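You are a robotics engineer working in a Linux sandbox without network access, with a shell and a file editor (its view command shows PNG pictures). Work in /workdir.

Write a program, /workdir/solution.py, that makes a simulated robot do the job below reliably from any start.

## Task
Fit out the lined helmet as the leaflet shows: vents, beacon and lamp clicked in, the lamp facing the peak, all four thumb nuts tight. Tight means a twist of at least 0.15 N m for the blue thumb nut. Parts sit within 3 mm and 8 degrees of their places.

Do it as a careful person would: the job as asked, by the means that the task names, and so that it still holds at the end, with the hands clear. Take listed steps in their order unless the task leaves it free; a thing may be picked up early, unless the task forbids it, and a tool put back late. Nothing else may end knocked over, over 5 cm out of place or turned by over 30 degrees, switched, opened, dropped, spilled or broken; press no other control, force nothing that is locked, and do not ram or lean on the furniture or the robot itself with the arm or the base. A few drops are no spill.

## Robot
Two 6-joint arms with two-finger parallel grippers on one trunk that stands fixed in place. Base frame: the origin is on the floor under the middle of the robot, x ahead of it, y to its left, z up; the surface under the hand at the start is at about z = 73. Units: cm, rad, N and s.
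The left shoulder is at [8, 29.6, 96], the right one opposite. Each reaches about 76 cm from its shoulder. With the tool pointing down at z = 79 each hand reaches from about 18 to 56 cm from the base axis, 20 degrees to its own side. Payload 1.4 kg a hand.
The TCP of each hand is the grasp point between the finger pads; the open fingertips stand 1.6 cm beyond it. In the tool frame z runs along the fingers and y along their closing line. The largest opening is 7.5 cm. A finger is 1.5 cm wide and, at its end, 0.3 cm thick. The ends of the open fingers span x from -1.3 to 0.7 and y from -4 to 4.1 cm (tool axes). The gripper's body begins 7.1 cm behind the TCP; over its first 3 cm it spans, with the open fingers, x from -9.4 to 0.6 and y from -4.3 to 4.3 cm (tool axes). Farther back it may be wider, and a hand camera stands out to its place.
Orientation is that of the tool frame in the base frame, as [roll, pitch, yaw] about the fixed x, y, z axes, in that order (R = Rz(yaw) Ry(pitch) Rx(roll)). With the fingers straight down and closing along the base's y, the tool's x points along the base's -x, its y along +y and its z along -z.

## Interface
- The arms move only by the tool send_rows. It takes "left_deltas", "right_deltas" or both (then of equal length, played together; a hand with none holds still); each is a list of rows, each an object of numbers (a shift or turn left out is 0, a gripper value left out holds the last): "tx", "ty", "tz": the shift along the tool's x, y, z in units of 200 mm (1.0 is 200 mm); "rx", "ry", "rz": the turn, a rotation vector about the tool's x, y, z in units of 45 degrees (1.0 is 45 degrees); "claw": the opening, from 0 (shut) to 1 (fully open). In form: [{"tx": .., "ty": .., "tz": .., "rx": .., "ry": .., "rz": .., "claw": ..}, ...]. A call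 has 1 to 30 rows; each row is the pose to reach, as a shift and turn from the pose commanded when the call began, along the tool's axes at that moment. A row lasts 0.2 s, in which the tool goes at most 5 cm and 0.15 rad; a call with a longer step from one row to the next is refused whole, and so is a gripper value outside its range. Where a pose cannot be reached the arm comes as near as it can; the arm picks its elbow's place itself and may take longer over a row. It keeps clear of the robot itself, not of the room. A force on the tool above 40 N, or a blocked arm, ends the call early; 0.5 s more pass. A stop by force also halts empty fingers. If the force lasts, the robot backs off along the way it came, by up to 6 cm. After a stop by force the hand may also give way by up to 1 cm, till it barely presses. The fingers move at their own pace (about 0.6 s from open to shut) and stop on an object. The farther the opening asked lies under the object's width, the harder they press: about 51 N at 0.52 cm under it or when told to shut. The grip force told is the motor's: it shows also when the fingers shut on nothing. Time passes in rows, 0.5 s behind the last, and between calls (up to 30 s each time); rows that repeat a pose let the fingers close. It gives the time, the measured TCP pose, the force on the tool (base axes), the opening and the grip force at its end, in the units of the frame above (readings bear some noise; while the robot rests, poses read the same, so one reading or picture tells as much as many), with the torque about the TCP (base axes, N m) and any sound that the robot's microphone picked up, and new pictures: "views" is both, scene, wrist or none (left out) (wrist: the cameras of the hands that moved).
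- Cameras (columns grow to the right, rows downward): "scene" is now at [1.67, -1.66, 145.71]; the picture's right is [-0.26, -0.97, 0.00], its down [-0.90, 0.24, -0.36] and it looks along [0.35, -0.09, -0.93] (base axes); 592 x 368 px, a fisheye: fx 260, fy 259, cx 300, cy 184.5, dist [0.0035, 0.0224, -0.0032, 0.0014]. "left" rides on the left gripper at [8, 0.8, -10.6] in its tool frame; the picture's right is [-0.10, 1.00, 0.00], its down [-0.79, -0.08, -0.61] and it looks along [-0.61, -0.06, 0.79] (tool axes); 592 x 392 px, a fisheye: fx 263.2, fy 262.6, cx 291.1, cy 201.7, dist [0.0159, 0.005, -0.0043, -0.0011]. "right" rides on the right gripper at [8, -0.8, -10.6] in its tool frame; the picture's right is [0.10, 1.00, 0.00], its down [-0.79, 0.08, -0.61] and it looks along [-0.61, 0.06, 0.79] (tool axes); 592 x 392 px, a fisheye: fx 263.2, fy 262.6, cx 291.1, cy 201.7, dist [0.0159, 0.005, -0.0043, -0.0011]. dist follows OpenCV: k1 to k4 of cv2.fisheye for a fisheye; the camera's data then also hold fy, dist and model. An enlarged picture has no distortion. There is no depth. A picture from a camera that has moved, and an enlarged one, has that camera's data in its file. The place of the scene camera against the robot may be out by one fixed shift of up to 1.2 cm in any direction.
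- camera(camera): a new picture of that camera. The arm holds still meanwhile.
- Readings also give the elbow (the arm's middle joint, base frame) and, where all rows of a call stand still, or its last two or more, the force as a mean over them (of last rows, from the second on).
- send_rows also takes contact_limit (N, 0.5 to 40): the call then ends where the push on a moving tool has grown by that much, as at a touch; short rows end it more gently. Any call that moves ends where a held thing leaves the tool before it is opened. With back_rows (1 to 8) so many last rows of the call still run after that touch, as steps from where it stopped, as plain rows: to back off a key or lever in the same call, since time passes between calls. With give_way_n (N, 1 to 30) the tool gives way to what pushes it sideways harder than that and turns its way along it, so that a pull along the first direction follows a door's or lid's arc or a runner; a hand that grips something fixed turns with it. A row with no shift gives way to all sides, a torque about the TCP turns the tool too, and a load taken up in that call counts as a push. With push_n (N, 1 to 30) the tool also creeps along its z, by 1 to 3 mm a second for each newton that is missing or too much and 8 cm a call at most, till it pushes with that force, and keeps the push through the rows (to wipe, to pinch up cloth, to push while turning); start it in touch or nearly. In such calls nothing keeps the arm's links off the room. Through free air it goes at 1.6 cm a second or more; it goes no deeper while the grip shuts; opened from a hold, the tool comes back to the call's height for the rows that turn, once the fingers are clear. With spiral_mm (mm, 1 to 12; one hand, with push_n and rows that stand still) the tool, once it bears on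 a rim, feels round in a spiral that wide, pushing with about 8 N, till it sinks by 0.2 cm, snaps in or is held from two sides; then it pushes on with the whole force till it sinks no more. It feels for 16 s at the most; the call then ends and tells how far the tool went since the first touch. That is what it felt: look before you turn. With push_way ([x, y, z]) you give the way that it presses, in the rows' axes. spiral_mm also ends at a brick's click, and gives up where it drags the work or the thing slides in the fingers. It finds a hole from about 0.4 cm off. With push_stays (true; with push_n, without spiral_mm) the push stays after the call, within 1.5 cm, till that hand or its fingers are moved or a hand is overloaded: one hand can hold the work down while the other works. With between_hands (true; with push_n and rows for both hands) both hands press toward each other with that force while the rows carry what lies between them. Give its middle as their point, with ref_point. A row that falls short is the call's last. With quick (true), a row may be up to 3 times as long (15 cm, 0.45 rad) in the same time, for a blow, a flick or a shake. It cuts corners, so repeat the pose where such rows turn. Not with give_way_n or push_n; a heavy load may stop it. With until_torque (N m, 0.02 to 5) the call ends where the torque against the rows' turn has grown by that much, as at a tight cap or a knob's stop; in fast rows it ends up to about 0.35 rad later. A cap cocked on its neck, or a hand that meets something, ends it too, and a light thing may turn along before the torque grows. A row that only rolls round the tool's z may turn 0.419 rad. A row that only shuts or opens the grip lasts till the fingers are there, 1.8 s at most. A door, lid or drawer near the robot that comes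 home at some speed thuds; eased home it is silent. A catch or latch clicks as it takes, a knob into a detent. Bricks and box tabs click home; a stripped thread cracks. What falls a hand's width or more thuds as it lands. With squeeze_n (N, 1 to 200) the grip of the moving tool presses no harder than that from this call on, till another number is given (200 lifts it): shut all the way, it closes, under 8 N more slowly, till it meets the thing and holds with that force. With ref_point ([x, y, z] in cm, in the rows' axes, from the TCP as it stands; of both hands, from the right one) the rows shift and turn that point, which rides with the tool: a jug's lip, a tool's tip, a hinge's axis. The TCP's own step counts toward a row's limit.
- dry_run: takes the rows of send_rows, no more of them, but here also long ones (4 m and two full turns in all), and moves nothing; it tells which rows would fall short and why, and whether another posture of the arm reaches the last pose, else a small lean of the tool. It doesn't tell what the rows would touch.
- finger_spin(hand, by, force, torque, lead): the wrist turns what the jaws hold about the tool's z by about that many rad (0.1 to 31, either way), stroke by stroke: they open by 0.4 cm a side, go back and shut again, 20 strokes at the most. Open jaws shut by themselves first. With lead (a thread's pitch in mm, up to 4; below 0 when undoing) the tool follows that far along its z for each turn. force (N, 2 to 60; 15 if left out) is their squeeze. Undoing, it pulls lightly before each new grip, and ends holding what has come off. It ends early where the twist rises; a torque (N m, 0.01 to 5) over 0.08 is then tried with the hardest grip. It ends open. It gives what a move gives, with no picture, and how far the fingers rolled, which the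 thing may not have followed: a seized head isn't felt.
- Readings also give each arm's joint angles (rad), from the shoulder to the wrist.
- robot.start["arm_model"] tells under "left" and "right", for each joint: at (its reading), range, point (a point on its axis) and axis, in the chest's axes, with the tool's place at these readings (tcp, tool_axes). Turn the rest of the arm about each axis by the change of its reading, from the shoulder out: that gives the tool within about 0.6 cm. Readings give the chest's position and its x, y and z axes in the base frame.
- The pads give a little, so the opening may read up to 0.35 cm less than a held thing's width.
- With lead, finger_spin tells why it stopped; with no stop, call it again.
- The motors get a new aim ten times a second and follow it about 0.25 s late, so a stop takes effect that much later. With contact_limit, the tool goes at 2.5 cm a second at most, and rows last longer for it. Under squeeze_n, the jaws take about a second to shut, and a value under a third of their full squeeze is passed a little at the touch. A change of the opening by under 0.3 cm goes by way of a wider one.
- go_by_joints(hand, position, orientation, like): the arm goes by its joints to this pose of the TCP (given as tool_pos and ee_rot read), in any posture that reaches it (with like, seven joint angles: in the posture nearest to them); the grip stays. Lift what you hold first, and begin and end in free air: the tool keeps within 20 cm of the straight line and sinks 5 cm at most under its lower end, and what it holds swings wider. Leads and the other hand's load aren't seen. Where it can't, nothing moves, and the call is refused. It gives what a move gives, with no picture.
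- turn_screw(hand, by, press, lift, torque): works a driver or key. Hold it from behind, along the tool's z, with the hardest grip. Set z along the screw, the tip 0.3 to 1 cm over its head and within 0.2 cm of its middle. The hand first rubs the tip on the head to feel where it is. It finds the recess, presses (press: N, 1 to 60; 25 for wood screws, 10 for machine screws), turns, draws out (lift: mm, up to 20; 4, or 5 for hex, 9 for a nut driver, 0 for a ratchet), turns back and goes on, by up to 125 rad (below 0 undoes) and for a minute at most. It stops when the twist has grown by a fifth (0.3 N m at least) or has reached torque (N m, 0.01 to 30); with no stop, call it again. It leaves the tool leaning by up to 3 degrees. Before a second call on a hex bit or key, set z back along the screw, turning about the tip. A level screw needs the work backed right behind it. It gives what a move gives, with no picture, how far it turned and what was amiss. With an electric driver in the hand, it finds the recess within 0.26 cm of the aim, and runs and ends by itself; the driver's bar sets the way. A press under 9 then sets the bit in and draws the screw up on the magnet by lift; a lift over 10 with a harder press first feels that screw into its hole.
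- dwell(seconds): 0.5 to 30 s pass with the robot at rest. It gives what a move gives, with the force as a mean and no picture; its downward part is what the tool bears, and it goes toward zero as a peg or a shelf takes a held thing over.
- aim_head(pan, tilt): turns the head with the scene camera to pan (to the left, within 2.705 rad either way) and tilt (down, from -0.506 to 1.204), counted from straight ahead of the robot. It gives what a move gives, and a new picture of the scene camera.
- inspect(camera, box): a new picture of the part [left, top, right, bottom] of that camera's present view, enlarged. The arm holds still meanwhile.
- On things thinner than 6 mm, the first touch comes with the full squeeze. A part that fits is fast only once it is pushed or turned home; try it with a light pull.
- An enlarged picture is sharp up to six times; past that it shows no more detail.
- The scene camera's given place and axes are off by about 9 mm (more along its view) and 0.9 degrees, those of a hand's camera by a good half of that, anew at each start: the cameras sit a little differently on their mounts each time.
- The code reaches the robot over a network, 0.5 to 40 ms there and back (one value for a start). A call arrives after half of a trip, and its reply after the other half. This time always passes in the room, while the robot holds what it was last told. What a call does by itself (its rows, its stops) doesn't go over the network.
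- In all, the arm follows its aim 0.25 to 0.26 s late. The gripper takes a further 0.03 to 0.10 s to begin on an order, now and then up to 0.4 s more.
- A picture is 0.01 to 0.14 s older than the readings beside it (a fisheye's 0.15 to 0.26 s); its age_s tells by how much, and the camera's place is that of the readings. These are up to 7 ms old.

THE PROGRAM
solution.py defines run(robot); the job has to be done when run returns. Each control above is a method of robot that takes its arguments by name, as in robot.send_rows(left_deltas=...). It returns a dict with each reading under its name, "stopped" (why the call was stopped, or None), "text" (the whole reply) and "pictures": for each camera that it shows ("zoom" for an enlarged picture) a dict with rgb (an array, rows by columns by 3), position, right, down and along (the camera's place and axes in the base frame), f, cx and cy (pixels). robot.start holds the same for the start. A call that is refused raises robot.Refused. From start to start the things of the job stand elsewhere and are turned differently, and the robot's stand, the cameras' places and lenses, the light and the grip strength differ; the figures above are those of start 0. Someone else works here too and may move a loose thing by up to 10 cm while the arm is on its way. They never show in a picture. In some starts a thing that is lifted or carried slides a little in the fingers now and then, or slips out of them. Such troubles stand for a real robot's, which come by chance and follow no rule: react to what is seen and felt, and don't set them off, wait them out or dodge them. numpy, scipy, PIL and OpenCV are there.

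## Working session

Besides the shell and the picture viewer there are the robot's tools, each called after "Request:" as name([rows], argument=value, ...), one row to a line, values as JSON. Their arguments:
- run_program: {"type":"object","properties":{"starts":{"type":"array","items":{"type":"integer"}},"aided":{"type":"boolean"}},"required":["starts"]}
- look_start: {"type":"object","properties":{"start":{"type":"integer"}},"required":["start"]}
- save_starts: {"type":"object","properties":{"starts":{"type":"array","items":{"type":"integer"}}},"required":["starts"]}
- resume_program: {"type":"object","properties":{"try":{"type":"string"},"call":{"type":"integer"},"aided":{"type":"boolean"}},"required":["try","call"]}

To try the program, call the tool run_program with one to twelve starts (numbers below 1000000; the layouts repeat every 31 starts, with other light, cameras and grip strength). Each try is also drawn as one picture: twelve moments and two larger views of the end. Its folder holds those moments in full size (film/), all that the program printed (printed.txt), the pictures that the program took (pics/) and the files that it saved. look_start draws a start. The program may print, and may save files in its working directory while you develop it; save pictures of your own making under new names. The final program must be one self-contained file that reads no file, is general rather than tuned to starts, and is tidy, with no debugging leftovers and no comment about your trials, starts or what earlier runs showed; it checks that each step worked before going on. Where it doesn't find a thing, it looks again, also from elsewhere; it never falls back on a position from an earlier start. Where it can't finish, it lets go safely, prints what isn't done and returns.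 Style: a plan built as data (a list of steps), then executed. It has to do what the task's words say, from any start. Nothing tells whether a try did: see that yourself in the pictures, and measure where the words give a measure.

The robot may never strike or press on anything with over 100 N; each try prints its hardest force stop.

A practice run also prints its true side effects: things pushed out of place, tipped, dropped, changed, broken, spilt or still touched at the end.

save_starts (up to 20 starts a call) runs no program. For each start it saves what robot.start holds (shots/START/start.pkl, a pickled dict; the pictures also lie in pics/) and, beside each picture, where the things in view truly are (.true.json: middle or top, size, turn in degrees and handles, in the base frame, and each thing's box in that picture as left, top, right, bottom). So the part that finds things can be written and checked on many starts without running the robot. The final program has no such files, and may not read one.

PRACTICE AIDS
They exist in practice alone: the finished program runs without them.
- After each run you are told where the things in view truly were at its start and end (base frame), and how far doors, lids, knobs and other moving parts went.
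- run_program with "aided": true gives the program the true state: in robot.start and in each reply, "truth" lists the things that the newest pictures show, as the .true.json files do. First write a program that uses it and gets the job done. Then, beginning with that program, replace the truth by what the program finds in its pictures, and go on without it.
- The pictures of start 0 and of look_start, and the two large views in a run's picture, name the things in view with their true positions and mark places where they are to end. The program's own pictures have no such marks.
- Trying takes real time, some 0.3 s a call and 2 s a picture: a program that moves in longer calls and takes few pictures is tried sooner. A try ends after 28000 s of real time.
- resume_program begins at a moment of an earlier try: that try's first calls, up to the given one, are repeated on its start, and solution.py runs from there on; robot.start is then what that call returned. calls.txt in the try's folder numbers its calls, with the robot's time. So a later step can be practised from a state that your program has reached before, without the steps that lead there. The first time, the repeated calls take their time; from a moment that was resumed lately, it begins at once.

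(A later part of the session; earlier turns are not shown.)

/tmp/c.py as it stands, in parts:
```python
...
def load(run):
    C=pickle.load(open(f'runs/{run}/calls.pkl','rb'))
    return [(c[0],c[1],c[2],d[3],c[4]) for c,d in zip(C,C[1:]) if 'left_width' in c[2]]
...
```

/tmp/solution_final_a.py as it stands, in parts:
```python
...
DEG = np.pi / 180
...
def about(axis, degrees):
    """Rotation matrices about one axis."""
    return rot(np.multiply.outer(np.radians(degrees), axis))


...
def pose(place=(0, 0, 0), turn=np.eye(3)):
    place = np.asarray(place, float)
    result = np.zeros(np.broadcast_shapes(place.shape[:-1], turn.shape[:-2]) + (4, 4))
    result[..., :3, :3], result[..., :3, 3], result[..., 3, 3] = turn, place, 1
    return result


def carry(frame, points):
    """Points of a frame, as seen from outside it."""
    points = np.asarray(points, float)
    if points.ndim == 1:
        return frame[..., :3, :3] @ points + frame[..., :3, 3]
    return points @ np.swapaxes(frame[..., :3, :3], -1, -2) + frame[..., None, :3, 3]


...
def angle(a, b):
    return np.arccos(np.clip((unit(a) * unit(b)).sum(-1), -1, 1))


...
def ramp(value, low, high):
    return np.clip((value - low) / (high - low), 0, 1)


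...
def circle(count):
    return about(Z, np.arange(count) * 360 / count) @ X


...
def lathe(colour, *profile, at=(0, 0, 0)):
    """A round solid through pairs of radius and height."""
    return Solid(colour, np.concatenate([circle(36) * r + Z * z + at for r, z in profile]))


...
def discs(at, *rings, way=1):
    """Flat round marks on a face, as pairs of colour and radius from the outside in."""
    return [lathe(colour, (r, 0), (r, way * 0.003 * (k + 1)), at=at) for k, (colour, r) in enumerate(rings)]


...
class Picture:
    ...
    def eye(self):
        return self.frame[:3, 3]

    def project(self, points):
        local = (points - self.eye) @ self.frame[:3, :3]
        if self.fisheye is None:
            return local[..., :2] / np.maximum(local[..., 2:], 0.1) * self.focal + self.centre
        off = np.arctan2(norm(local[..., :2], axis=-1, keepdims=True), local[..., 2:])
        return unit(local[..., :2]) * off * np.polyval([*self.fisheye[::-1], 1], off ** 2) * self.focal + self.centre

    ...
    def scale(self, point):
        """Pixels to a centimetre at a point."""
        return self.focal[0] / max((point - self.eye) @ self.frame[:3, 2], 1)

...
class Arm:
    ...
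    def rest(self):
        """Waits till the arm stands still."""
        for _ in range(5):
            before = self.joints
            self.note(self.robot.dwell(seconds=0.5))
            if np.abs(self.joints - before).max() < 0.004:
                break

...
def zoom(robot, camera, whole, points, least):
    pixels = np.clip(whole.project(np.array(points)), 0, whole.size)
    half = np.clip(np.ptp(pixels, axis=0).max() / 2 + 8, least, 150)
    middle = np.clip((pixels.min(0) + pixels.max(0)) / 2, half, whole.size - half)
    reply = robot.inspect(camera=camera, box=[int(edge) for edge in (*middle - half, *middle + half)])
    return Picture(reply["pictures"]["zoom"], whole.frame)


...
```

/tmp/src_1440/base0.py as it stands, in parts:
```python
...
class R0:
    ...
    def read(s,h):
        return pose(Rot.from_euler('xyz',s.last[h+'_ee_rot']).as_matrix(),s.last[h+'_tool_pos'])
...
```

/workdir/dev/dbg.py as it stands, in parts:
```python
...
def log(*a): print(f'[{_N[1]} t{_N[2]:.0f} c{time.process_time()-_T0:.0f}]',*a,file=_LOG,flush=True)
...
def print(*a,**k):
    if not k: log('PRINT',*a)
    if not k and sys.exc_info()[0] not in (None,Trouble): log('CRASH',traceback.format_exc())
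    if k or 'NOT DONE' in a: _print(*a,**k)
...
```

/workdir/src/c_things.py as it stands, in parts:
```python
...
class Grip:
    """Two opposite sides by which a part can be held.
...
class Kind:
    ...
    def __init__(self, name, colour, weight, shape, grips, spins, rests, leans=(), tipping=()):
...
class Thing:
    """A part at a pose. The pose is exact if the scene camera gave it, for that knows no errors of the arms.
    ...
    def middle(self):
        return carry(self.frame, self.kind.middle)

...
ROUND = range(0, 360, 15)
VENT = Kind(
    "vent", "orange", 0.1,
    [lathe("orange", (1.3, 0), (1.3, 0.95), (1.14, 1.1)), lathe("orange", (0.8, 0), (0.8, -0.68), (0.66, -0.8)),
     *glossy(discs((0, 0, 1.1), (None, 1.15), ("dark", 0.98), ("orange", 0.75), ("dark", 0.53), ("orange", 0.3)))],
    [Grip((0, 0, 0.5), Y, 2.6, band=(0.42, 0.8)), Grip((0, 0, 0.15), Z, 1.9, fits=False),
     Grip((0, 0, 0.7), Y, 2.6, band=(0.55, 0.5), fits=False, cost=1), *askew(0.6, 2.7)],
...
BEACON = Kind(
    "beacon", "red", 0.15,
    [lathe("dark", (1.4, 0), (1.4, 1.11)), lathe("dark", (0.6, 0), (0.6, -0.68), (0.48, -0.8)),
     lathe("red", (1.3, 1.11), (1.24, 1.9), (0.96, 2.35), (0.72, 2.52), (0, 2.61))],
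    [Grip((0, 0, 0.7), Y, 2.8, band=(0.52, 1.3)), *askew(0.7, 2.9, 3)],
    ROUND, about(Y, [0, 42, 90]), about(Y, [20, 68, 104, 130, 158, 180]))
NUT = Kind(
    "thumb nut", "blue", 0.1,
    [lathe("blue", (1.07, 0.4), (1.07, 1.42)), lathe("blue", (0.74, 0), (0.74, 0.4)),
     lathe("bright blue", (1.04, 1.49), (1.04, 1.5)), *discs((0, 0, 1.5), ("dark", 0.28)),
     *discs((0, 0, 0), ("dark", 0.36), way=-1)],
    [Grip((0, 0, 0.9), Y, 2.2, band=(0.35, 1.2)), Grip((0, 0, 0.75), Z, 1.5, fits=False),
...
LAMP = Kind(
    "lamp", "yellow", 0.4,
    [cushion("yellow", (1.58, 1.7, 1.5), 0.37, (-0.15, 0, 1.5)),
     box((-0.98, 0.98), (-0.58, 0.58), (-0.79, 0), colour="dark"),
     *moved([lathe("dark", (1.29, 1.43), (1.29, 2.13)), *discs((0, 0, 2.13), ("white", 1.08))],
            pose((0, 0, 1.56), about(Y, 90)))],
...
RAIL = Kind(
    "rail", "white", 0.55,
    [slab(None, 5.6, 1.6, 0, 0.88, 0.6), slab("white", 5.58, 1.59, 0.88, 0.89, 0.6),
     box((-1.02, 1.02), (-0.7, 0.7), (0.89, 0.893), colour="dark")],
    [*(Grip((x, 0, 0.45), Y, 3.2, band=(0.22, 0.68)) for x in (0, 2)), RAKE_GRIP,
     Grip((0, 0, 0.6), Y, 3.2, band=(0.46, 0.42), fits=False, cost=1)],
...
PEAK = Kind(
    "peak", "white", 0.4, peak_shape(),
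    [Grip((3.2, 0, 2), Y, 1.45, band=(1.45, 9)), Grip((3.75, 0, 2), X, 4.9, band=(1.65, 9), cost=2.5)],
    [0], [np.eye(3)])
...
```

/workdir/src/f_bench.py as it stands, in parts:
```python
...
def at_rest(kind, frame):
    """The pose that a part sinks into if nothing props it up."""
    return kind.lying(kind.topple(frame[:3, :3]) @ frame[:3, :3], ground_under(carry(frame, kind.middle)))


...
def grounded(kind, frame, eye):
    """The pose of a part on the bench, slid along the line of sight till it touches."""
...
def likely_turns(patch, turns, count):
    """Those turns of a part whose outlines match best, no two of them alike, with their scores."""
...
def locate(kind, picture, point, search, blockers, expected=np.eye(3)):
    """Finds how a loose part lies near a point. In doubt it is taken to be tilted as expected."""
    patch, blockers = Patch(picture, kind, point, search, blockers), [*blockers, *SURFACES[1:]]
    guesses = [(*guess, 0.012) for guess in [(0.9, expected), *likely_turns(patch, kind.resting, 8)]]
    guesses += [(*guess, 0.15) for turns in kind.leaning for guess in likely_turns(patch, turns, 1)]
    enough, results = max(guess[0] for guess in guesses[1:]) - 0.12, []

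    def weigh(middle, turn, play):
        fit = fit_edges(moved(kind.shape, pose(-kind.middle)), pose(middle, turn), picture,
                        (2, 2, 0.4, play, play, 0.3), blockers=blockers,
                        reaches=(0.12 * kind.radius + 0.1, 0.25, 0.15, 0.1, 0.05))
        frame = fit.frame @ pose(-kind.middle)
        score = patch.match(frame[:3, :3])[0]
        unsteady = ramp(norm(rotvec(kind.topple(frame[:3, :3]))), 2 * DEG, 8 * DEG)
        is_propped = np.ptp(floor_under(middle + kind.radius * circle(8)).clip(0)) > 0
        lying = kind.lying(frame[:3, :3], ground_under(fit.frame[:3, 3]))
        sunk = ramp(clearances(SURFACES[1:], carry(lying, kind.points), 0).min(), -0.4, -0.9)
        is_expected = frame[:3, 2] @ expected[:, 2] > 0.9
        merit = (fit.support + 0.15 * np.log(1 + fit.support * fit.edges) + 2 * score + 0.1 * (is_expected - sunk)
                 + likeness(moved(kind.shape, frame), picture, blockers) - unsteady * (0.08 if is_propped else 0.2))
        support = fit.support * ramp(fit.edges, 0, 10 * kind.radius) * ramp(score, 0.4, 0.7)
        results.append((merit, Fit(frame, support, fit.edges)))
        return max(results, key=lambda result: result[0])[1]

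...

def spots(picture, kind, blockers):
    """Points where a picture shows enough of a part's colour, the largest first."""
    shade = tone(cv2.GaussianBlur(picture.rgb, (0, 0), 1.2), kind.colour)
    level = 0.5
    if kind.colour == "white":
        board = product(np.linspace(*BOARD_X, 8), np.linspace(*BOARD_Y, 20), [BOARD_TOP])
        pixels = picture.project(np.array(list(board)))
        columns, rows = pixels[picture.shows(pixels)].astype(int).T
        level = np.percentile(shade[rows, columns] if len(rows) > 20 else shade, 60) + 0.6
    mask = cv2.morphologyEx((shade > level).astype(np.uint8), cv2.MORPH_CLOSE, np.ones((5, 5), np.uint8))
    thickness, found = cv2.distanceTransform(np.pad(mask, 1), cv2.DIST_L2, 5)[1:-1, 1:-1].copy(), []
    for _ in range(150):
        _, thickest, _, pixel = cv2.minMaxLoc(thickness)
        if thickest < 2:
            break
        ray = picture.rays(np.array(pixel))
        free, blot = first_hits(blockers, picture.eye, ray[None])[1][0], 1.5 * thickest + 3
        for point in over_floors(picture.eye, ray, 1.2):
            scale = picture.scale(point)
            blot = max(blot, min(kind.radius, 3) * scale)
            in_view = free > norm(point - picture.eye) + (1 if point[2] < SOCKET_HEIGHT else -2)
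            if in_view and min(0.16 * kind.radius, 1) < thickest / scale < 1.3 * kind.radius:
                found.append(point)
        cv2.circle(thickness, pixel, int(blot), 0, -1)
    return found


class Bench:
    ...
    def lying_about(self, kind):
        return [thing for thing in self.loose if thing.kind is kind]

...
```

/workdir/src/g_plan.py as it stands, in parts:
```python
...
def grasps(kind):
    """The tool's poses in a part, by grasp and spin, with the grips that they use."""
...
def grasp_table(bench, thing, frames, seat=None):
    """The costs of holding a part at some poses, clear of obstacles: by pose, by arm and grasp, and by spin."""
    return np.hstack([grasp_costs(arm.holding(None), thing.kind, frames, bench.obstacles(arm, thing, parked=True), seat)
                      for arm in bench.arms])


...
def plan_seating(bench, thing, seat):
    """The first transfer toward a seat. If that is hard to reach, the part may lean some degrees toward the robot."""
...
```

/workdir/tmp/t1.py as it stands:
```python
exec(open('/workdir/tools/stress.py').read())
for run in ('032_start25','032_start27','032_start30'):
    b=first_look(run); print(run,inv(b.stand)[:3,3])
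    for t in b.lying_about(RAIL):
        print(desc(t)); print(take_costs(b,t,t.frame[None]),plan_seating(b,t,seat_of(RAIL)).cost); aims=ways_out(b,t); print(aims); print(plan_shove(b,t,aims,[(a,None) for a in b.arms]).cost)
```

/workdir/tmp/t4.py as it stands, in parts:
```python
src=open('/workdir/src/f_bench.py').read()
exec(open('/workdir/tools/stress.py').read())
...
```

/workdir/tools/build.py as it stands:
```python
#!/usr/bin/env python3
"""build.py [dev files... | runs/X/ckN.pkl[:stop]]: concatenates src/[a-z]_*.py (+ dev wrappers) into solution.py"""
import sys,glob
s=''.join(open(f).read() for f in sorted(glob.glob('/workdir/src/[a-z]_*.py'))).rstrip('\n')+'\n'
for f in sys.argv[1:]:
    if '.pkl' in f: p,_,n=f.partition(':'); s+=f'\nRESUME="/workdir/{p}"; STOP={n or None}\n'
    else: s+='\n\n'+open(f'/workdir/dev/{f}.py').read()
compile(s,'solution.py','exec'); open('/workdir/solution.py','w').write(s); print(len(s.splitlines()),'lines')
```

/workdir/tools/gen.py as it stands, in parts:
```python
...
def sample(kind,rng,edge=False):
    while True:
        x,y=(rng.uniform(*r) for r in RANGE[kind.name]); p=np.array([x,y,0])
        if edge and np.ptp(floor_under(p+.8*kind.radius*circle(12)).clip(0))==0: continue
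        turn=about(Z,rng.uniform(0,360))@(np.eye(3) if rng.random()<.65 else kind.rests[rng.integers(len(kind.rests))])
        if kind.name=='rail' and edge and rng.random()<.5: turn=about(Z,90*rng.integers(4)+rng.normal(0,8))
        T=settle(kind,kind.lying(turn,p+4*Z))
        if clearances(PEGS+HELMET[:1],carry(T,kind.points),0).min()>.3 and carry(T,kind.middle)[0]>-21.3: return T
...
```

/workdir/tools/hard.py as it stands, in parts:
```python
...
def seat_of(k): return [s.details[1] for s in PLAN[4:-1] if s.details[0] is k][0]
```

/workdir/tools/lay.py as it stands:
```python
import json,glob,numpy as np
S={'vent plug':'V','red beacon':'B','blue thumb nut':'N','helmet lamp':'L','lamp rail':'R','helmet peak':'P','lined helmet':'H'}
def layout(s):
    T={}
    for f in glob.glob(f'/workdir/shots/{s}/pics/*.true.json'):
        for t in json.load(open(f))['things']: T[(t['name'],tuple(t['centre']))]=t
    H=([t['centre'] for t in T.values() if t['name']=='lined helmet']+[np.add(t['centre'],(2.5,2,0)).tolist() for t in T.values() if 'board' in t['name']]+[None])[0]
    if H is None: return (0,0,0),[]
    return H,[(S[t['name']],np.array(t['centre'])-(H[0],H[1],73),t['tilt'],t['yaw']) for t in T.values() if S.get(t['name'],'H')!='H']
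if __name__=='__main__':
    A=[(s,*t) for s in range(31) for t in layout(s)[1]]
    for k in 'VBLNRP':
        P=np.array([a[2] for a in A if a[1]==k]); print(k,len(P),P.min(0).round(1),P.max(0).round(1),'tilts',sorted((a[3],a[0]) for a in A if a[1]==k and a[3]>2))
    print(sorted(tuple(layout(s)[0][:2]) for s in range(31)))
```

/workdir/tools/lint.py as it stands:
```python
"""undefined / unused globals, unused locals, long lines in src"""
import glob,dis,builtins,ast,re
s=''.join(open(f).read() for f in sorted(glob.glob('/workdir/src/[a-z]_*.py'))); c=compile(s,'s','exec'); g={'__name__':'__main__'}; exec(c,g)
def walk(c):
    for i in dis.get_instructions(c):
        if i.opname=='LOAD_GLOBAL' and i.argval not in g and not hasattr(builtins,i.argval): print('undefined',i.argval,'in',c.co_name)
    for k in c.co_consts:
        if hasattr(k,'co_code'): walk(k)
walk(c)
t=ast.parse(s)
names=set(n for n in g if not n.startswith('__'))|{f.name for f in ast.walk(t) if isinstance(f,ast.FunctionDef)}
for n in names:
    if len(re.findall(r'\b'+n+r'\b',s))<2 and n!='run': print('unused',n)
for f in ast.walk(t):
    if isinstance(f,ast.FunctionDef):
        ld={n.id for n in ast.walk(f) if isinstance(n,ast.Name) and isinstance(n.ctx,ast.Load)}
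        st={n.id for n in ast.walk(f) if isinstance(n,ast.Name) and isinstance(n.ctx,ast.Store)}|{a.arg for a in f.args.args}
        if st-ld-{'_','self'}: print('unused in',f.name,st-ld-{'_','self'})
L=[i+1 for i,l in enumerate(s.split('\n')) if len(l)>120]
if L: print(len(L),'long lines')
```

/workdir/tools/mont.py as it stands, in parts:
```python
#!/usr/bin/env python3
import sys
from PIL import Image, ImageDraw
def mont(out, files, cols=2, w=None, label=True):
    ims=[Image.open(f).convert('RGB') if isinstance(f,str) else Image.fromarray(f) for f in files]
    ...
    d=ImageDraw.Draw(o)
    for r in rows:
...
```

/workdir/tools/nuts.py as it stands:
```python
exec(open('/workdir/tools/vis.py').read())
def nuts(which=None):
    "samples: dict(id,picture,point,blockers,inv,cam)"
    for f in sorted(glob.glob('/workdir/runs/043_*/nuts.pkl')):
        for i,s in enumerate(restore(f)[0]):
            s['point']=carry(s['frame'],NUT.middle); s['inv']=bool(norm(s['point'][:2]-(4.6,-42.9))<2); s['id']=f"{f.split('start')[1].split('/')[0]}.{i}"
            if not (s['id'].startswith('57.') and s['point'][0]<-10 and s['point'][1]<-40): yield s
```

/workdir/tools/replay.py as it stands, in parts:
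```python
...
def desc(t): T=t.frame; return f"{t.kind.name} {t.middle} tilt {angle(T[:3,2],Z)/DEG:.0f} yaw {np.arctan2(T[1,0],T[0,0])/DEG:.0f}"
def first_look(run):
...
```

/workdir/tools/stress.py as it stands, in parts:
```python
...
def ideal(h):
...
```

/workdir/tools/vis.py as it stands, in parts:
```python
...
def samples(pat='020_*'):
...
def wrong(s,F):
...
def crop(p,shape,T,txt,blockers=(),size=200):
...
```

```bash
cd /workdir && export OMP_NUM_THREADS=1 && cat > tmp/t8.py <<'EOF'
exec(open('/workdir/tools/nuts.py').read())
D={**pickle.load(open('tmp/nut0.pkl','rb')),**pickle.load(open('tmp/nut1.pkl','rb'))}
def ring(frame,picture,z=1.5):
    pts=carry(frame,np.linspace(.4,.86,16)[:,None,None]*circle(36)+z*Z)
    sh=np.log(picture.sample(picture.project(pts),blur=max(.7,.015*picture.scale(frame[:3,3]))).sum(2)+30)
    sh=(sh+np.roll(sh,1,1)+np.roll(sh,-1,1))/3
    return np.median(np.ptp(sh,axis=0)),np.percentile(np.ptp(sh,axis=0),30)
R=[];ims=[]
for s in nuts():
    d=D[s['id']]; F=d[5][0][1]
    if F is None or d[4]<.45: continue
    r=ring(F,s['picture']); R.append((d[0],d[1],d[2],*r,s['id']))
    if d[0] and d[5][0][0]-d[5][1][0]>-.12 or not d[0] and (r[0]>.07 or d[5][0][0]-d[5][1][0]<.5): ims.append(crop(s['picture'],NUT.shape,F,f"{s['id']} {d[2]:.0f} m{d[5][0][0]-d[5][1][0]:.2f} r{r[0]:.2f}",s['blockers']))
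for inv_ in (True,False):
    for cam,lo,hi in [('scene',0,90),('hand',0,20),('hand',20,35),('hand',35,50),('hand',50,65),('hand',65,99)]:
        M=np.array([d[3:5] for d in R if d[0]==inv_ and d[1]==cam and lo<=d[2]<hi])
        print('inv' if inv_ else 'up ',cam,lo,len(M),*np.percentile(M,[0,10,50,90,100],axis=0).T)
ims=ims[:32]; ims+=[ims[0]*0]*(-len(ims)%8); cv2.imwrite('tmp/m.jpg',np.vstack([np.hstack(ims[i:i+8]) for i in range(0,len(ims),8)])[...,::-1])
EOF
python3 tmp/t8.py
```

```text
inv scene 0 5 [0.32 0.35 0.45 0.52 0.53] [0.22 0.24 0.29 0.37 0.37]
inv hand 0 14 [0.6  0.61 0.64 0.71 0.75] [0.54 0.56 0.6  0.66 0.68]
inv hand 20 18 [0.46 0.49 0.58 0.65 0.7 ] [0.31 0.32 0.49 0.58 0.61]
inv hand 35 26 [0.33 0.36 0.45 0.72 0.84] [0.22 0.28 0.35 0.59 0.65]
inv hand 50 17 [0.24 0.29 0.38 0.48 0.51] [0.11 0.2  0.28 0.35 0.41]
inv hand 65 31 [0.18 0.22 0.28 0.43 0.53] [0.11 0.14 0.18 0.29 0.41]
up  scene 0 14 [0.01 0.01 0.01 0.01 0.01] [0.   0.   0.01 0.01 0.01]
up  hand 0 21 [0.01 0.01 0.02 0.05 0.15] [0.   0.01 0.01 0.04 0.05]
up  hand 20 27 [0.   0.01 0.02 0.06 0.15] [0.   0.01 0.01 0.04 0.09]
up  hand 35 41 [0.01 0.01 0.02 0.04 0.07] [0.01 0.01 0.01 0.03 0.04]
up  hand 50 33 [0.01 0.01 0.01 0.03 0.06] [0.01 0.01 0.01 0.02 0.04]
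up  hand 65 36 [0.01 0.01 0.03 0.09 0.14] [0.01 0.01 0.02 0.05 0.08]
```

View /workdir/tmp/m.jpg

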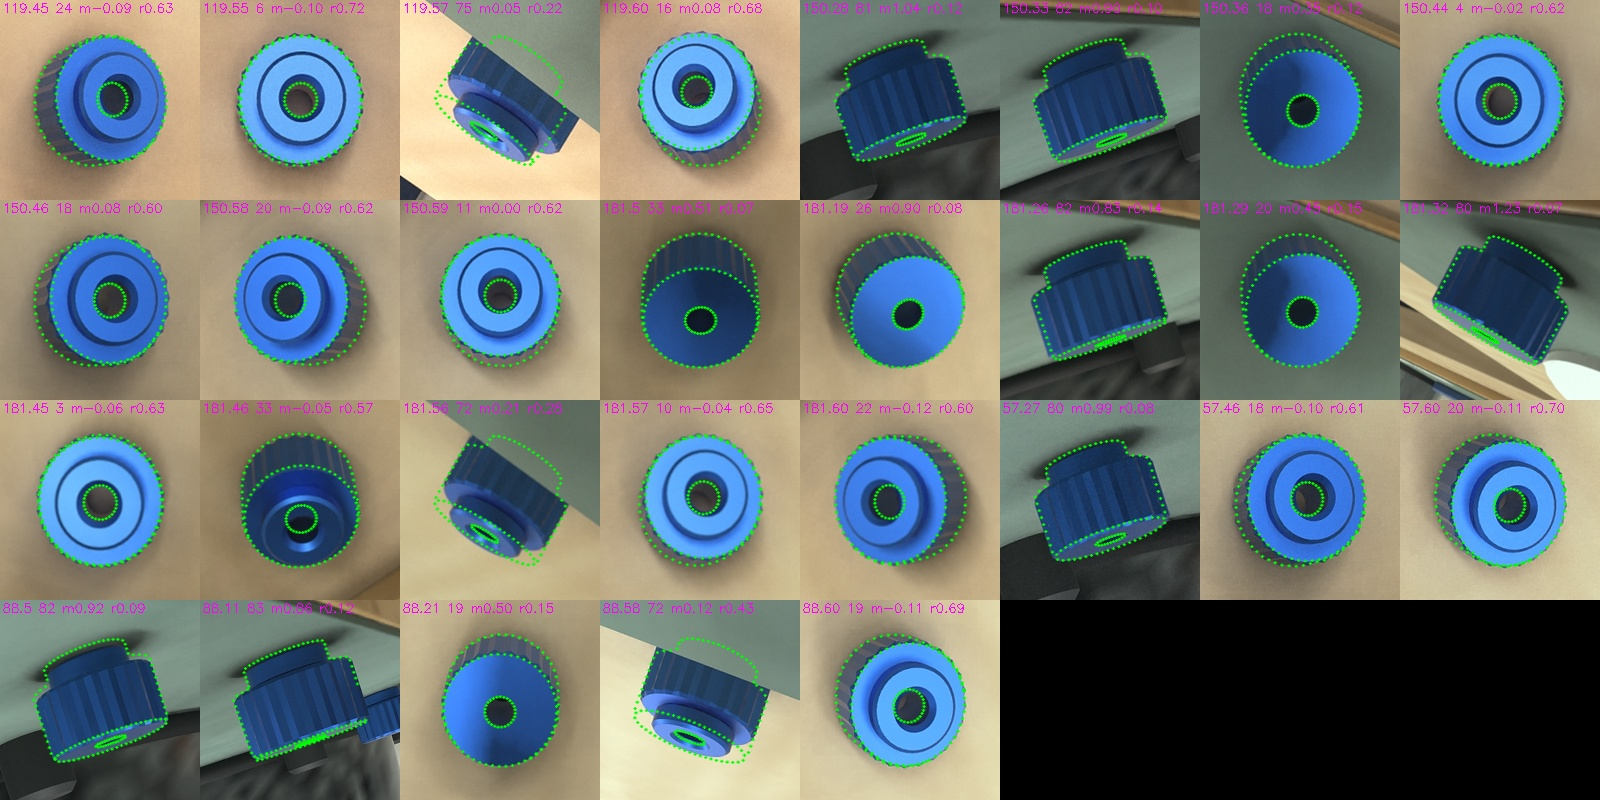

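```bash
cd /workdir && export OMP_NUM_THREADS=1 && grep -c shows_collar src/f_bench.py; python3 - <<'EOF'
import sys; sys.path.insert(0,'tools'); from ed import sub
sub('f',('''def locate(''','''def shows_collar(kind, frame, picture):
    """How clearly, from 0 to 1, a thumb nut shows the rings of its collar where its smooth top should be."""
    rings = carry(frame, np.linspace(0.4, 0.86, 16)[:, None, None] * circle(36) + 1.5 * Z)
    if kind is not NUT or angle(picture.eye - rings[0, 0], frame[:3, 2]) > 80 * DEG:
        return 0
    shades = picture.sample(picture.project(rings), blur=max(0.8, 0.02 * picture.scale(rings[0, 0]))).sum(2)
    return ramp(np.median(np.ptp(np.log(shades + 30), axis=0)), 0.1, 0.3)


def locate('''),
("""        support = fit.support * ramp(fit.edges""","""        merit -= 0.6 * shows_collar(kind, frame, picture)
        support = fit.support * ramp(fit.edges"""),
("""    return weigh(carry(best.frame""","""    if shows_collar(kind, best.frame, picture):
        best = weigh(carry(best.frame, kind.middle), best.frame[:3, :3] @ about(Y, 180), 0.012)
    return weigh(carry(best.frame"""))
sub('c',('*discs((0, 0, 0), ("dark", 0.36), way=-1)','*discs((0, 0, 0), ("dark", 0.36), way=-1)'))
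EOF
cat > tmp/t6.py <<'EOF'
exec(open('/workdir/tools/nuts.py').read())
k=int(sys.argv[1]); N=0
for n,s in enumerate(nuts()):
    if n%2!=k or not s['inv'] and n%6>1: continue
    f=locate(NUT,s['picture'],s['point'],1.5,s['blockers'],about(Y,0 if s['inv'] else 180)); N+=1
    t=angle(f.frame[:3,2],Z)/DEG
    if abs(t-180*s['inv'])>5 or f.support<.5: print(s['id'],s['inv'],round(angle(s['picture'].eye-s['point'],Z)/DEG),'tilt',round(t),'sup',round(f.support,2),flush=True)
print('done',N)
EOF
python3 tmp/t6.py 0 > tmp/o0.txt 2>&1 & python3 tmp/t6.py 1 > tmp/o1.txt 2>&1; wait; cat tmp/o0.txt tmp/o1.txt
```

```text
0
119.54 True 81 tilt 0 sup 0.0
150.58 True 20 tilt 161 sup 0.73
181.46 True 33 tilt 167 sup 0.71
181.56 True 72 tilt 160 sup 0.66
57.3 True 41 tilt 90 sup 0.75
57.53 True 77 tilt 0 sup 0.0
88.53 True 78 tilt 0 sup 0.0
done 86
119.3 True 41 tilt 93 sup 0.71
119.45 True 24 tilt 162 sup 0.62
119.57 True 75 tilt 3 sup 0.51
181.3 True 40 tilt 90 sup 0.75
181.55 True 78 tilt 0 sup 0.0
57.46 True 18 tilt 165 sup 0.73
88.58 True 72 tilt 160 sup 0.65
88.60 True 19 tilt 168 sup 0.62
done 86
```

```bash
cd /workdir && export OMP_NUM_THREADS=1 && cat > tmp/t6.py <<'EOF'
exec(open('/workdir/tools/nuts.py').read())
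v=sys.argv[1]; N=0
base=[lathe("blue", (1.07, 0.4), (1.07, 1.42)), lathe("blue", (0.74, 0), (0.74, 0.4)), lathe("bright blue", (1.04, 1.49), (1.04, 1.5)), *discs((0, 0, 1.5), ("dark", 0.28))]
sh={'a':base+discs((0,0,0),("dark",.3),way=-1),
    'b':[base[0],lathe("blue", (0.67, 0),(0.74,.07), (0.74, 0.4)),*base[2:],*discs((0,0,.4),("bright blue",1.0),way=-1),*discs((0,0,0),("bright blue",.66),("dark",.31),way=-1)],
    'c':[base[0],lathe("blue", (0.67, 0),(0.74,.07), (0.74, 0.4)),*base[2:],*discs((0,0,0),("bright blue",.66),("dark",.36),way=-1)],
    'd':[base[0],lathe("blue", (0.67, 0),(0.74,.07), (0.74, 0.4)),*base[2:],*discs((0,0,.4),("bright blue",1.0),way=-1),*discs((0,0,0),("bright blue",.66),("dark",.38),way=-1)],
    'o':NUT.shape}[v]
if v!='o': NUT.__init__("thumb nut","blue",.1,sh,NUT.grips,ROUND,NUT.rests,about(Y,[22,120,152]))
S=[];E=[]
for n,s in enumerate(nuts()):
    view_=angle(s['picture'].eye-s['point'],Z)/DEG
    if not s['inv'] or view_>50 and n%3: continue
    f=locate(NUT,s['picture'],s['point'],1.5 if s['cam']=='hand' else .7*NUT.radius,s['blockers']); N+=1
    t=angle(f.frame[:3,2],Z)/DEG; S.append(f.support); E.append(180-t)
    if abs(t-180*s['inv'])>5 or f.support<.5: print(s['id'],round(view_),'tilt',round(t),'sup',round(f.support,2),flush=True)
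print(v,'done',N,np.percentile(S,[10,50,90]),np.percentile(E,[50,80,90]))
EOF
for p in "a b" "c d"; do for v in $p; do python3 tmp/t6.py $v > tmp/o$v.txt 2>&1 & done; wait; done; cat tmp/o[abcd].txt
```

```text
119.42 15 tilt 170 sup 0.87
119.45 24 tilt 159 sup 0.69
119.54 81 tilt 0 sup 0.0
119.57 75 tilt 15 sup 0.65
119.60 16 tilt 165 sup 0.81
150.46 18 tilt 167 sup 0.84
150.58 20 tilt 164 sup 0.74
181.46 33 tilt 164 sup 0.69
181.56 72 tilt 160 sup 0.66
181.60 22 tilt 161 sup 0.7
57.3 41 tilt 90 sup 0.75
57.45 16 tilt 168 sup 0.85
57.46 18 tilt 170 sup 0.85
57.53 77 tilt 0 sup 0.0
57.60 20 tilt 163 sup 0.74
88.47 16 tilt 167 sup 0.86
88.60 19 tilt 164 sup 0.75
a done 80 [0.69 0.8  0.87] [ 1.91 10.38 16.41]
119.45 24 tilt 161 sup 0.64
119.54 81 tilt 0 sup 0.0
119.57 75 tilt 3 sup 0.5
150.41 50 tilt 175 sup 0.68
150.50 41 tilt 180 sup 0.49
181.3 40 tilt 90 sup 0.54
181.46 33 tilt 175 sup 0.51
181.56 72 tilt 160 sup 0.68
57.3 41 tilt 90 sup 0.55
57.53 77 tilt 0 sup 0.0
b done 80 [0.56 0.69 0.76] [2.26 4.02 5.2 ]
119.3 41 tilt 90 sup 0.63
119.45 24 tilt 161 sup 0.68
119.54 81 tilt 0 sup 0.0
119.57 75 tilt 3 sup 0.5
119.60 16 tilt 167 sup 0.75
150.58 20 tilt 164 sup 0.72
181.3 40 tilt 90 sup 0.63
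181.56 72 tilt 160 sup 0.68
181.60 22 tilt 163 sup 0.71
57.3 41 tilt 90 sup 0.63
57.46 18 tilt 166 sup 0.73
57.53 77 tilt 0 sup 0.0
57.60 20 tilt 165 sup 0.72
88.46 14 tilt 168 sup 0.75
88.60 19 tilt 165 sup 0.73
c done 80 [0.62 0.69 0.78] [ 0.56  2.91 17.33]
119.54 81 tilt 0 sup 0.0
119.57 75 tilt 3 sup 0.5
181.3 40 tilt 90 sup 0.54
181.46 33 tilt 180 sup 0.42
181.56 72 tilt 160 sup 0.68
57.3 41 tilt 90 sup 0.56
57.53 77 tilt 0 sup 0.0
d done 80 [0.58 0.74 0.82] [1.48 2.52 3.43]
```

```bash
cd /workdir && export OMP_NUM_THREADS=1 && python3 - <<'EOF'
import sys; sys.path.insert(0,'tools'); from ed import sub
sub('f',(("    if shows_collar(kind, best.frame","    return weigh(carry(best.frame"),""),
("""    guesses = [(*guess, 0.012) for guess in [(0.9, expected), *likely_turns(patch, kind.resting, 8)]]
""","""    upside_down = [rest for rest in kind.rests if kind.is_round and rest[2, 2] < -0.99]
    guesses = [(*guess, 0.012) for guess in likely_turns(patch, kind.resting, 8)]
"""),
("""    enough, results = max(guess[0] for guess in guesses[1:]) - 0.12, []
""","""    enough, results = max(guess[0] for guess in guesses) - 0.12, []
    guesses += [(1, turn, 0.012) for turn in (expected, *upside_down)]
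"""))
sub('tmp/t6.py',("    'o':","""    'e':[base[0],lathe("blue", (0.67, 0),(0.74,.07), (0.74, 0.4)),*base[2:],*discs((0,0,.4),("bright dark blue",1.0),way=-1),*discs((0,0,0),("bright dark blue",.66),("dark",.38),way=-1)],
    'o':"""),("print(v,'done'","""S2=[]
for s in samples():
    if s['kind'] is NUT and s['t'] and s['t']['tilt']>5:
        for p in s['pictures']:
            f=locate(NUT,p,s['point'],s['search'],s['blockers']); S2.append((round(wrong(s,f.frame)),round(f.support,2)))
print(S2)
print(v,'done'"""))
EOF
for p in "e o" "d"; do for v in $p; do python3 tmp/t6.py $v > tmp/o$v.txt 2>&1 & done; wait; done; cat tmp/o[edo].txt
```

```text
119.54 81 tilt 0 sup 0.0
119.57 75 tilt 3 sup 0.5
181.46 33 tilt 180 sup 0.42
181.56 72 tilt 160 sup 0.68
57.53 77 tilt 0 sup 0.0
[(1, 0.68), (0, 0.64), (1, 0.74), (0, 0.8), (0, 0.8), (0, 0.77), (0, 0.6), (0, 0.59), (0, 0.59), (0, 0.68), (0, 0.57), (0, 0.74)]
d done 80 [0.6  0.75 0.82] [1.22 2.27 2.64]
119.54 81 tilt 0 sup 0.0
119.57 75 tilt 180 sup 0.39
181.56 72 tilt 179 sup 0.44
57.53 77 tilt 0 sup 0.0
[(0, 0.74), (0, 0.73), (1, 0.74), (0, 0.8), (0, 0.8), (0, 0.77), (0, 0.77), (0, 0.78), (0, 0.79), (0, 0.78), (0, 0.76), (0, 0.74)]
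e done 80 [0.66 0.75 0.83] [0.87 2.04 2.49]
119.54 81 tilt 0 sup 0.0
119.57 75 tilt 3 sup 0.51
181.56 72 tilt 160 sup 0.66
57.53 77 tilt 0 sup 0.0
[(2, 0.79), (2, 0.79), (1, 0.74), (0, 0.8), (1, 0.78), (0, 0.77), (1, 0.86), (1, 0.86), (1, 0.85), (1, 0.69), (1, 0.86), (1, 0.7)]
o done 80 [0.65 0.76 0.81] [0.6  1.09 1.49]
```

```bash
cd /workdir && export OMP_NUM_THREADS=1 && python3 - <<'EOF'
import sys; sys.path.insert(0,'tools'); from ed import sub
sub('c',("    [0], [np.eye(3)])\nKIT","    [0], [np.eye(3)], [*about(Y, [10, -10]), *about(X, [10, -10])])\nKIT"))
EOF
cat > tmp/t9.py <<'EOF'
exec(open('/workdir/tools/vis.py').read())
k=int(sys.argv[1]); N=0; T={}
for n,s in enumerate(samples()):
    if n%2!=k or not s['t']: continue
    t0=time.time(); f=locate(s['kind'],s['pictures'][-1],s['point'],s['search'],s['blockers']); N+=1; e=wrong(s,f.frame); T.setdefault(s['kind'].name,[]).append(time.time()-t0)
    if e>6 or f.support<.5: print(s['id'],s['kind'].name,len(s['pictures']),s['point'],'true tilt',s['t']['tilt'],'err',round(e),'sup',round(f.support,2),flush=True)
print('done',N,{k:round(np.mean(v),1) for k,v in T.items()})
EOF
timeout 570 python3 tmp/t9.py 0 > tmp/o0.txt 2>&1 & timeout 570 python3 tmp/t9.py 1 > tmp/o1.txt 2>&1; wait; cat tmp/o0.txt tmp/o1.txt
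```

```text
31.8 thumb nut 1 [-19.29  -3.51   1.2 ] true tilt 0 err 18 sup 0.91
33.8 thumb nut 1 [-22.5  -31.9   -7.28] true tilt 0 err 50 sup 0.32
33.12 thumb nut 1 [-22.5  -33.44  -4.5 ] true tilt 0 err 90 sup 0.32
33.14 thumb nut 1 [15.79 -8.1   1.2 ] true tilt 0 err 132 sup 0.47
34.7 thumb nut 1 [-22.5  -34.54  -4.86] true tilt 0 err 90 sup 0.19
43.21 lamp 2 [-17.05  25.03   3.11] true tilt 0 err 94 sup 0.2
done 141 {'vent': 1.8, 'beacon': 1.5, 'thumb nut': 1.7, 'peak': 1.4, 'lamp': 1.9, 'rail': 0.7}
33.9 thumb nut 1 [-22.5  -32.71  -5.67] true tilt 0 err 90 sup 0.35
33.13 thumb nut 1 [-22.5 -31.8  -7.4] true tilt 0 err 90 sup 0.34
41.46 peak 2 [  4.08 -26.78   2.73] true tilt 0 err 30 sup 0.14
done 137 {'vent': 1.8, 'thumb nut': 1.7, 'lamp': 1.8, 'rail': 0.8, 'peak': 1.3, 'beacon': 1.5}
```

```bash
cd /workdir && export OMP_NUM_THREADS=1 && cat > tmp/t9b.py <<'EOF'
exec(open('/workdir/tools/vis.py').read())
src=open('/tmp/src_1440/f_bench.py').read(); new=locate
exec(src[src.index('def locate'):src.index('def spots')]); old=locate
src=open('/workdir/src/f_bench.py').read()
exec(src[src.index('def locate'):src.index('def spots')].replace("        results.append(","        print('   ',round(angle(turn[:,2],Z)/DEG),play,middle,'->',fit.frame[:3,3],round(angle(frame[:3,2],Z)/DEG),round(fit.support,2),'sunk',sunk,'collar',shows_collar(kind,frame,picture),round(merit,2)) if merit>3.6 else 0\n        results.append("))
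ims=[]
for s in samples('020_start[34][13]'):
    if s['id'] in ('31.8','43.21','41.46','33.14'):
        for L in (old,locate):
            f=L(s['kind'],s['pictures'][-1],s['point'],s['search'],s['blockers']); print(s['id'],round(wrong(s,f.frame)),round(f.support,2)); ims.append(crop(s['pictures'][-1],s['kind'].shape,f.frame,s['id'],s['blockers']))
cv2.imwrite('tmp/m.jpg',np.hstack(ims)[...,::-1])
EOF
python3 tmp/t9b.py
```

```text
31.8 18 0.91
    0 0.15 [-19.23  -3.47   0.75] -> [-18.87  -3.35   0.06] 18 0.89 sunk 0.0 collar 0.0 4.31
    22 0.15 [-19.17  -3.43   0.97] -> [-18.95  -3.38   0.19] 14 0.9 sunk 0.0 collar 0.0 4.32
    0 0.012 [-19.23  -3.47   0.75] -> [-19.22  -3.47   0.52] 0 0.83 sunk 0.0 collar 0.0 4.34
    0 0.15 [-19.22  -3.47   0.52] -> [-18.8   -3.33  -0.19] 18 0.91 sunk 0.0 collar 0.0 4.34
31.8 18 0.91
33.14 132 0.47
33.14 132 0.47
41.46 30 0.14
41.46 30 0.14
43.21 94 0.2
43.21 94 0.2
```

View /workdir/tmp/m.jpg

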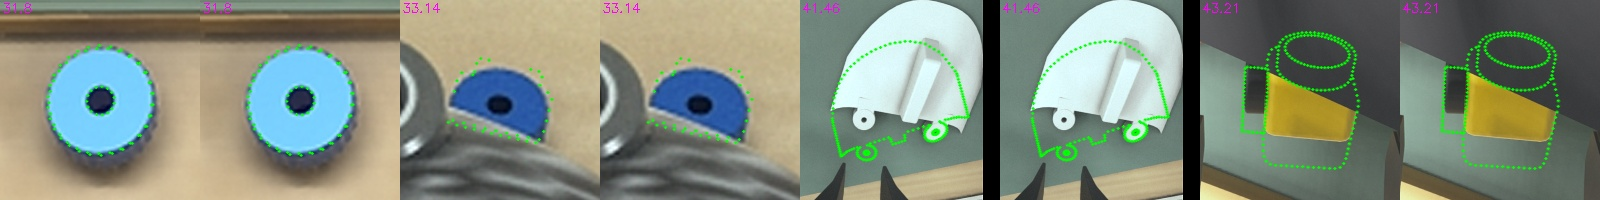

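```bash
cd /workdir && export OMP_NUM_THREADS=1 && cat > tmp/t10.py <<'EOF'
exec(open('/workdir/tools/stress.py').read())
import lay
KK=dict(V=VENT,B=BEACON,N=NUT,L=LAMP,R=RAIL,P=PEAK)
for run in sys.argv[1:]:
    b=first_look('032_start'+run)
    for t in list(b.loose):
        if t.frame[2,2]>.95: continue
        kind=t.kind; out=[desc(t)]; F=t.frame
        for k in range(6):
            tr=plan_seating(b,t,seat_of(kind)); T=t.frame@tr.grasp
            out.append(f"[{tr.cost:.1f} {tr.arm.name[0]} w{tr.width} {angle(T[:3,2],-Z)/DEG*np.sign(T[2,0]):.0f}]")
            if tr.is_last or np.isinf(tr.cost): break
            T=tr.target@tr.grasp; t.frame=at_rest(kind,tr.target); out.append(f"put{angle(T[:3,2],-Z)/DEG*np.sign(T[2,0]):.0f} ({t.middle[0]:.0f},{t.middle[1]:.0f}) t{angle(t.frame[:3,2],Z)/DEG:.0f}")
        t.frame=F; print(run,*out,flush=True)
EOF
python3 tmp/t10.py 21 22 23 24 25 > tmp/o0.txt 2>&1 & python3 tmp/t10.py 26 27 28 30 > tmp/o1.txt 2>&1; wait; cat tmp/o0.txt tmp/o1.txt; python3 tools/build.py && python3 tools/lint.py; python3 tools/build.py dbg
```

```text
21 vent [-12.07  40.72   0.97] tilt 179 yaw 148 [11.6 l w2.6 -56] put25 (-10,15) t90 [6.3 r w2.6 -25] put11 (-8,-45) t54 [3.2 r w2.6 19]
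21 vent [ 2.7  37.28  1.15] tilt 54 yaw 87 [6.8 l w2.6 18] put-40 (-10,-15) t0 [3.3 r w2.6 -35]
21 thumb nut [-19.71 -19.92   1.07] tilt 91 yaw -82 [4.8 r w2.2 -31]
22 beacon [-3.9  19.66  2.6 ] tilt 90 yaw -160 [5.3 l w2.8 -10] put-60 (-10,15) t42 [0.6 l w2.8 17]
22 thumb nut [-15.07 -41.65   1.07] tilt 90 yaw -111 [5.6 r w2.2 -0] put-0 (0,-32) t90 [2.6 r w2.2 -35]
23 vent [15.79 21.48  0.98] tilt 178 yaw 174 [10.4 l w2.6 -45] put35 (-15,32) t90 [3.6 l w2.6 -50]
23 thumb nut [-18.51  -2.27   1.24] tilt 18 yaw 10 [3.2 l w2.2 30]
23 thumb nut [ -3.71 -41.28   1.07] tilt 90 yaw 55 [4.5 r w2.2 -30]
23 lamp [ 1.9  39.38  1.91] tilt 35 yaw 165 [3.2 l w3.85 5] put-30 (-2,40) t0 [0.0 l w3.4 -10]
24 vent [-3.31 25.19  2.65] tilt 52 yaw -4 [3.6 l w2.6 17]
24 beacon [-3.35 30.18  2.92] tilt 43 yaw -1 [1.4 l w2.8 18]
25 rail [  1.46 -41.24   1.12] tilt 24 yaw 0 [7.8 r w3.2 -24] put0 (-10,-22) t0 [0.9 r w3.2 -20]
26 vent [-18.99   7.52   1.3 ] tilt 90 yaw -145 [6.2 l w2.6 -15] put-36 (-10,42) t54 [1.5 l w2.6 24]
26 beacon [16.67 16.47  1.39] tilt 90 yaw 155 [5.6 l w2.8 -12] put0 (2,40) t90 [1.4 l w2.8 -30]
26 thumb nut [  4.59 -42.92   0.75] tilt 180 yaw 178 [6.2 r w2.2 35] put-45 (-10,-25) t90 [2.0 l w2.2 -35]
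26 lamp [17.18 27.73  1.7 ] tilt 90 yaw 121 [10.2 l w3.85 -35] put-35 (-5,-20) t90 [6.1 r w3.85 40] put-50 (-12,15) t0 [0.7 l w3.85 -15]
27 vent [-18.63  14.78   1.23] tilt 62 yaw -179 [4.5 r w2.6 3] put11 (-5,-45) t54 [1.5 r w2.6 -39]
27 rail [-18.85 -29.43   1.09] tilt 24 yaw 90 [7.9 r w3.2 25] put5 (-10,-48) t0 [0.9 r w3.2 -20]
30 vent [ 8.74 40.11  1.01] tilt 177 yaw 155 [9.7 l w2.6 -48] put35 (-10,15) t90 [4.4 l w2.6 -20] put21 (-10,15) t54 [0.6 l w2.6 29]
30 vent [ 3.52 37.32  1.14] tilt 54 yaw 100 [2.4 l w2.6 -26]
30 lamp [-14.58  24.5    2.91] tilt 90 yaw 117 [8.4 l w3.85 5] put5 (-10,15) t90 [6.0 r w3.85 -45] put45 (-2,-35) t0 [1.2 r w3.85 -25]
30 rail [-18.17 -19.83   1.36] tilt 25 yaw -84 [inf l w3.2 -25]
2346 lines
2514 lines
```

```bash
cd /workdir && cat runs/032_start30/printed.txt; python3 - <<'EOF'
import glob,json,numpy as np,subprocess
for run,c in (('30',(24.3,-14.8,74.4)),):
    F=sorted(glob.glob(f'runs/032_start{run}/pics/*zoom.png'),key=lambda f:int(f.split('/')[-1].split('_')[0])); G=[]
    for f in F:
        d=json.load(open(f[:-3]+'json')); w=np.array(c)-d['position']
        if np.linalg.norm(np.cross(w,d['along']))<5 and np.linalg.norm(w)<40: G.append(f)
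    subprocess.run(['python3','tools/mont.py','tmp/m.jpg','5','340',*G[:15]])
EOF
OMP_NUM_THREADS=1 python3 tmp/t1.py | tail -4
```

```text
rail [-18.16 -19.83   1.33] tilt 25 yaw -84
[inf] inf
[(1.6418435963075793, array([-2.,  0.,  0.])), (1.6568307362333259, array([-2.6, -1.5,  0. ])), (1.712561824857034, array([-2.6,  1.5,  0. ])), (1.878967072228244, array([-2.4 , -4.16,  0.  ])), (1.913929112796914, array([-2.4 ,  4.16,  0.  ])), (3.2699994347873185, array([ -0., -20.,   0.]))]
2.0699732318759994
```

View /workdir/tmp/m.jpg

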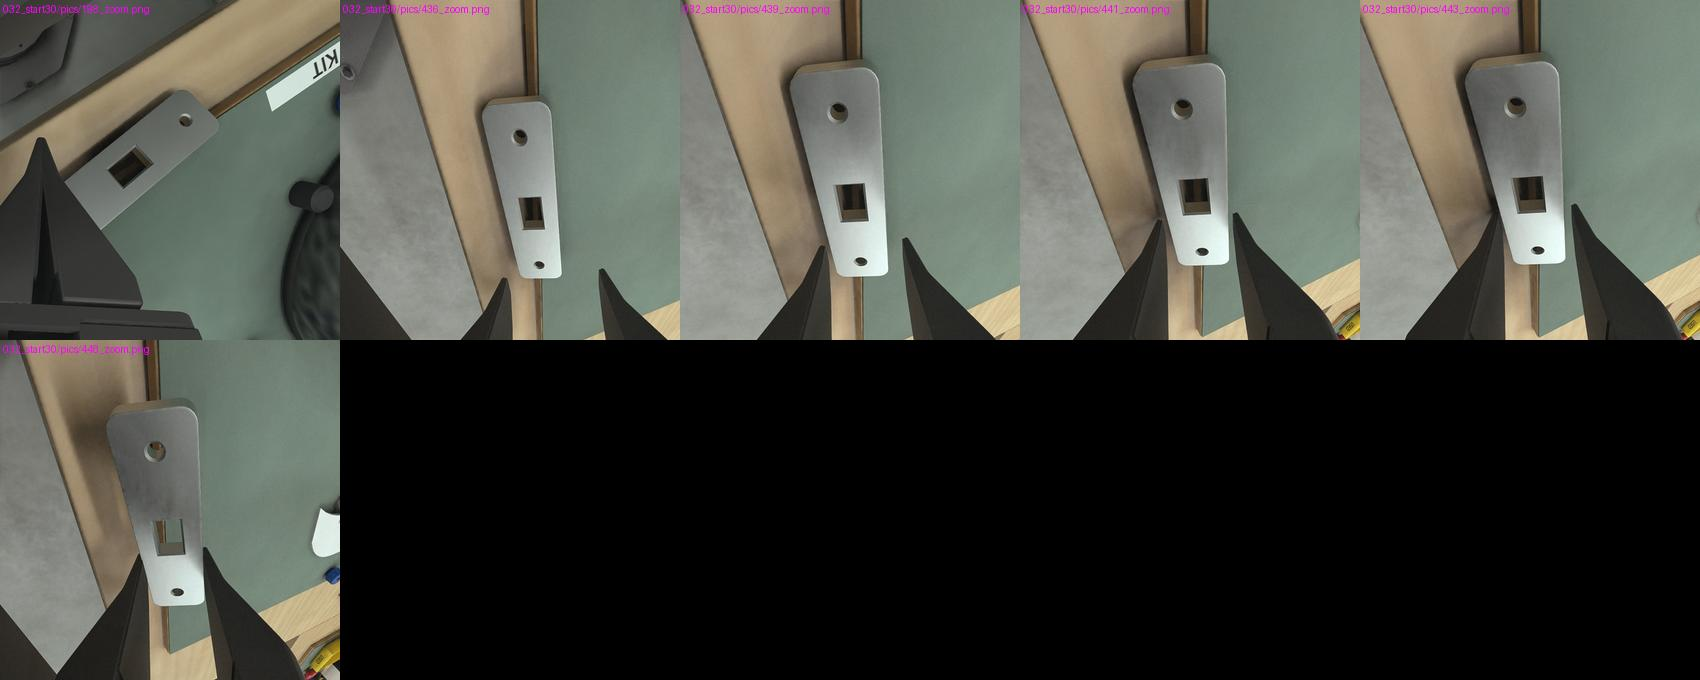

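```bash
cd /workdir && export OMP_NUM_THREADS=1 && cat > tmp/t3.py <<'EOF'
exec(open('/workdir/tools/stress.py').read())
R={}
for run,h in (('30',(42.5,5)),('25',(42.5,0)),('27',(47.5,-10))):
    R[run]=(first_look('032_start'+run).lying_about(RAIL)[0].frame,h)
import lay
base=list(RAIL.grips)
def G(x,a,lo,c): return Grip((x,0,.6),about(X,a)@Y,3.2+abs(a)/100,band=(lo,.42),fits=False,cost=c)
RAIL.grips=base+[G(2,0,.46,1),*[G(x,a,lo,1.5) for x in (0,2) for a,lo in ((6,.25),(-6,.25))]]
for run,(F,h) in R.items():
    h=lay.layout(int(run))[0][:2]
    b=ideal(h); t=Thing(RAIL,F); b.loose=[t]; tools,grips=grasps(RAIL)
    for d in (-2,0,2):
        t.frame=grounded(RAIL,F@pose(turn=about(X,d)),F[:3,3]+50*Z); c=grasp_table(b,t,t.frame[None])[0].min(1).reshape(2,-1).min(0)
        print(run,h,desc(t),[round(min([c[k] for k in range(len(grips)) if grips[k] is g],default=99),1) for g in RAIL.grips])
EOF
python3 tmp/t3.py
```

```text
30 [42.5, 5.0] rail [-18.15 -19.83   1.4 ] tilt 23 yaw -84 [inf, inf, inf, inf, inf, 3.6, 3.6, 4.0, 3.1]
30 [42.5, 5.0] rail [-18.17 -19.83   1.36] tilt 25 yaw -84 [inf, inf, inf, inf, inf, 4.9, 4.9, 5.6, 4.1]
30 [42.5, 5.0] rail [-18.18 -19.83   1.37] tilt 27 yaw -84 [inf, inf, inf, inf, inf, inf, inf, inf, inf]
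25 [42.5, 0.0] rail [  1.46 -41.23   1.18] tilt 22 yaw 0 [1.9, 1.9, 3.9, 2.3, 2.3, 2.5, 2.5, 2.5, 2.5]
25 [42.5, 0.0] rail [  1.46 -41.25   1.14] tilt 24 yaw 0 [inf, inf, inf, 2.8, 2.7, 2.9, 2.9, 2.9, 2.9]
25 [42.5, 0.0] rail [  1.46 -41.26   1.15] tilt 26 yaw 0 [inf, inf, inf, 3.1, 3.1, 3.2, 3.2, 3.2, 3.2]
27 [47.5, -10.0] rail [-18.9  -29.4    1.15] tilt 25 yaw 90 [inf, inf, inf, 2.8, 2.8, 3.0, 3.0, 3.0, 2.9]
27 [47.5, -10.0] rail [-18.89 -29.4    1.15] tilt 23 yaw 90 [inf, 2.0, 4.0, 2.5, 2.4, 2.7, 2.7, 2.7, 2.6]
27 [47.5, -10.0] rail [-18.87 -29.4    1.2 ] tilt 21 yaw 90 [1.6, 1.6, 3.5, 2.0, 2.0, 2.4, 2.4, 2.5, 2.3]
```

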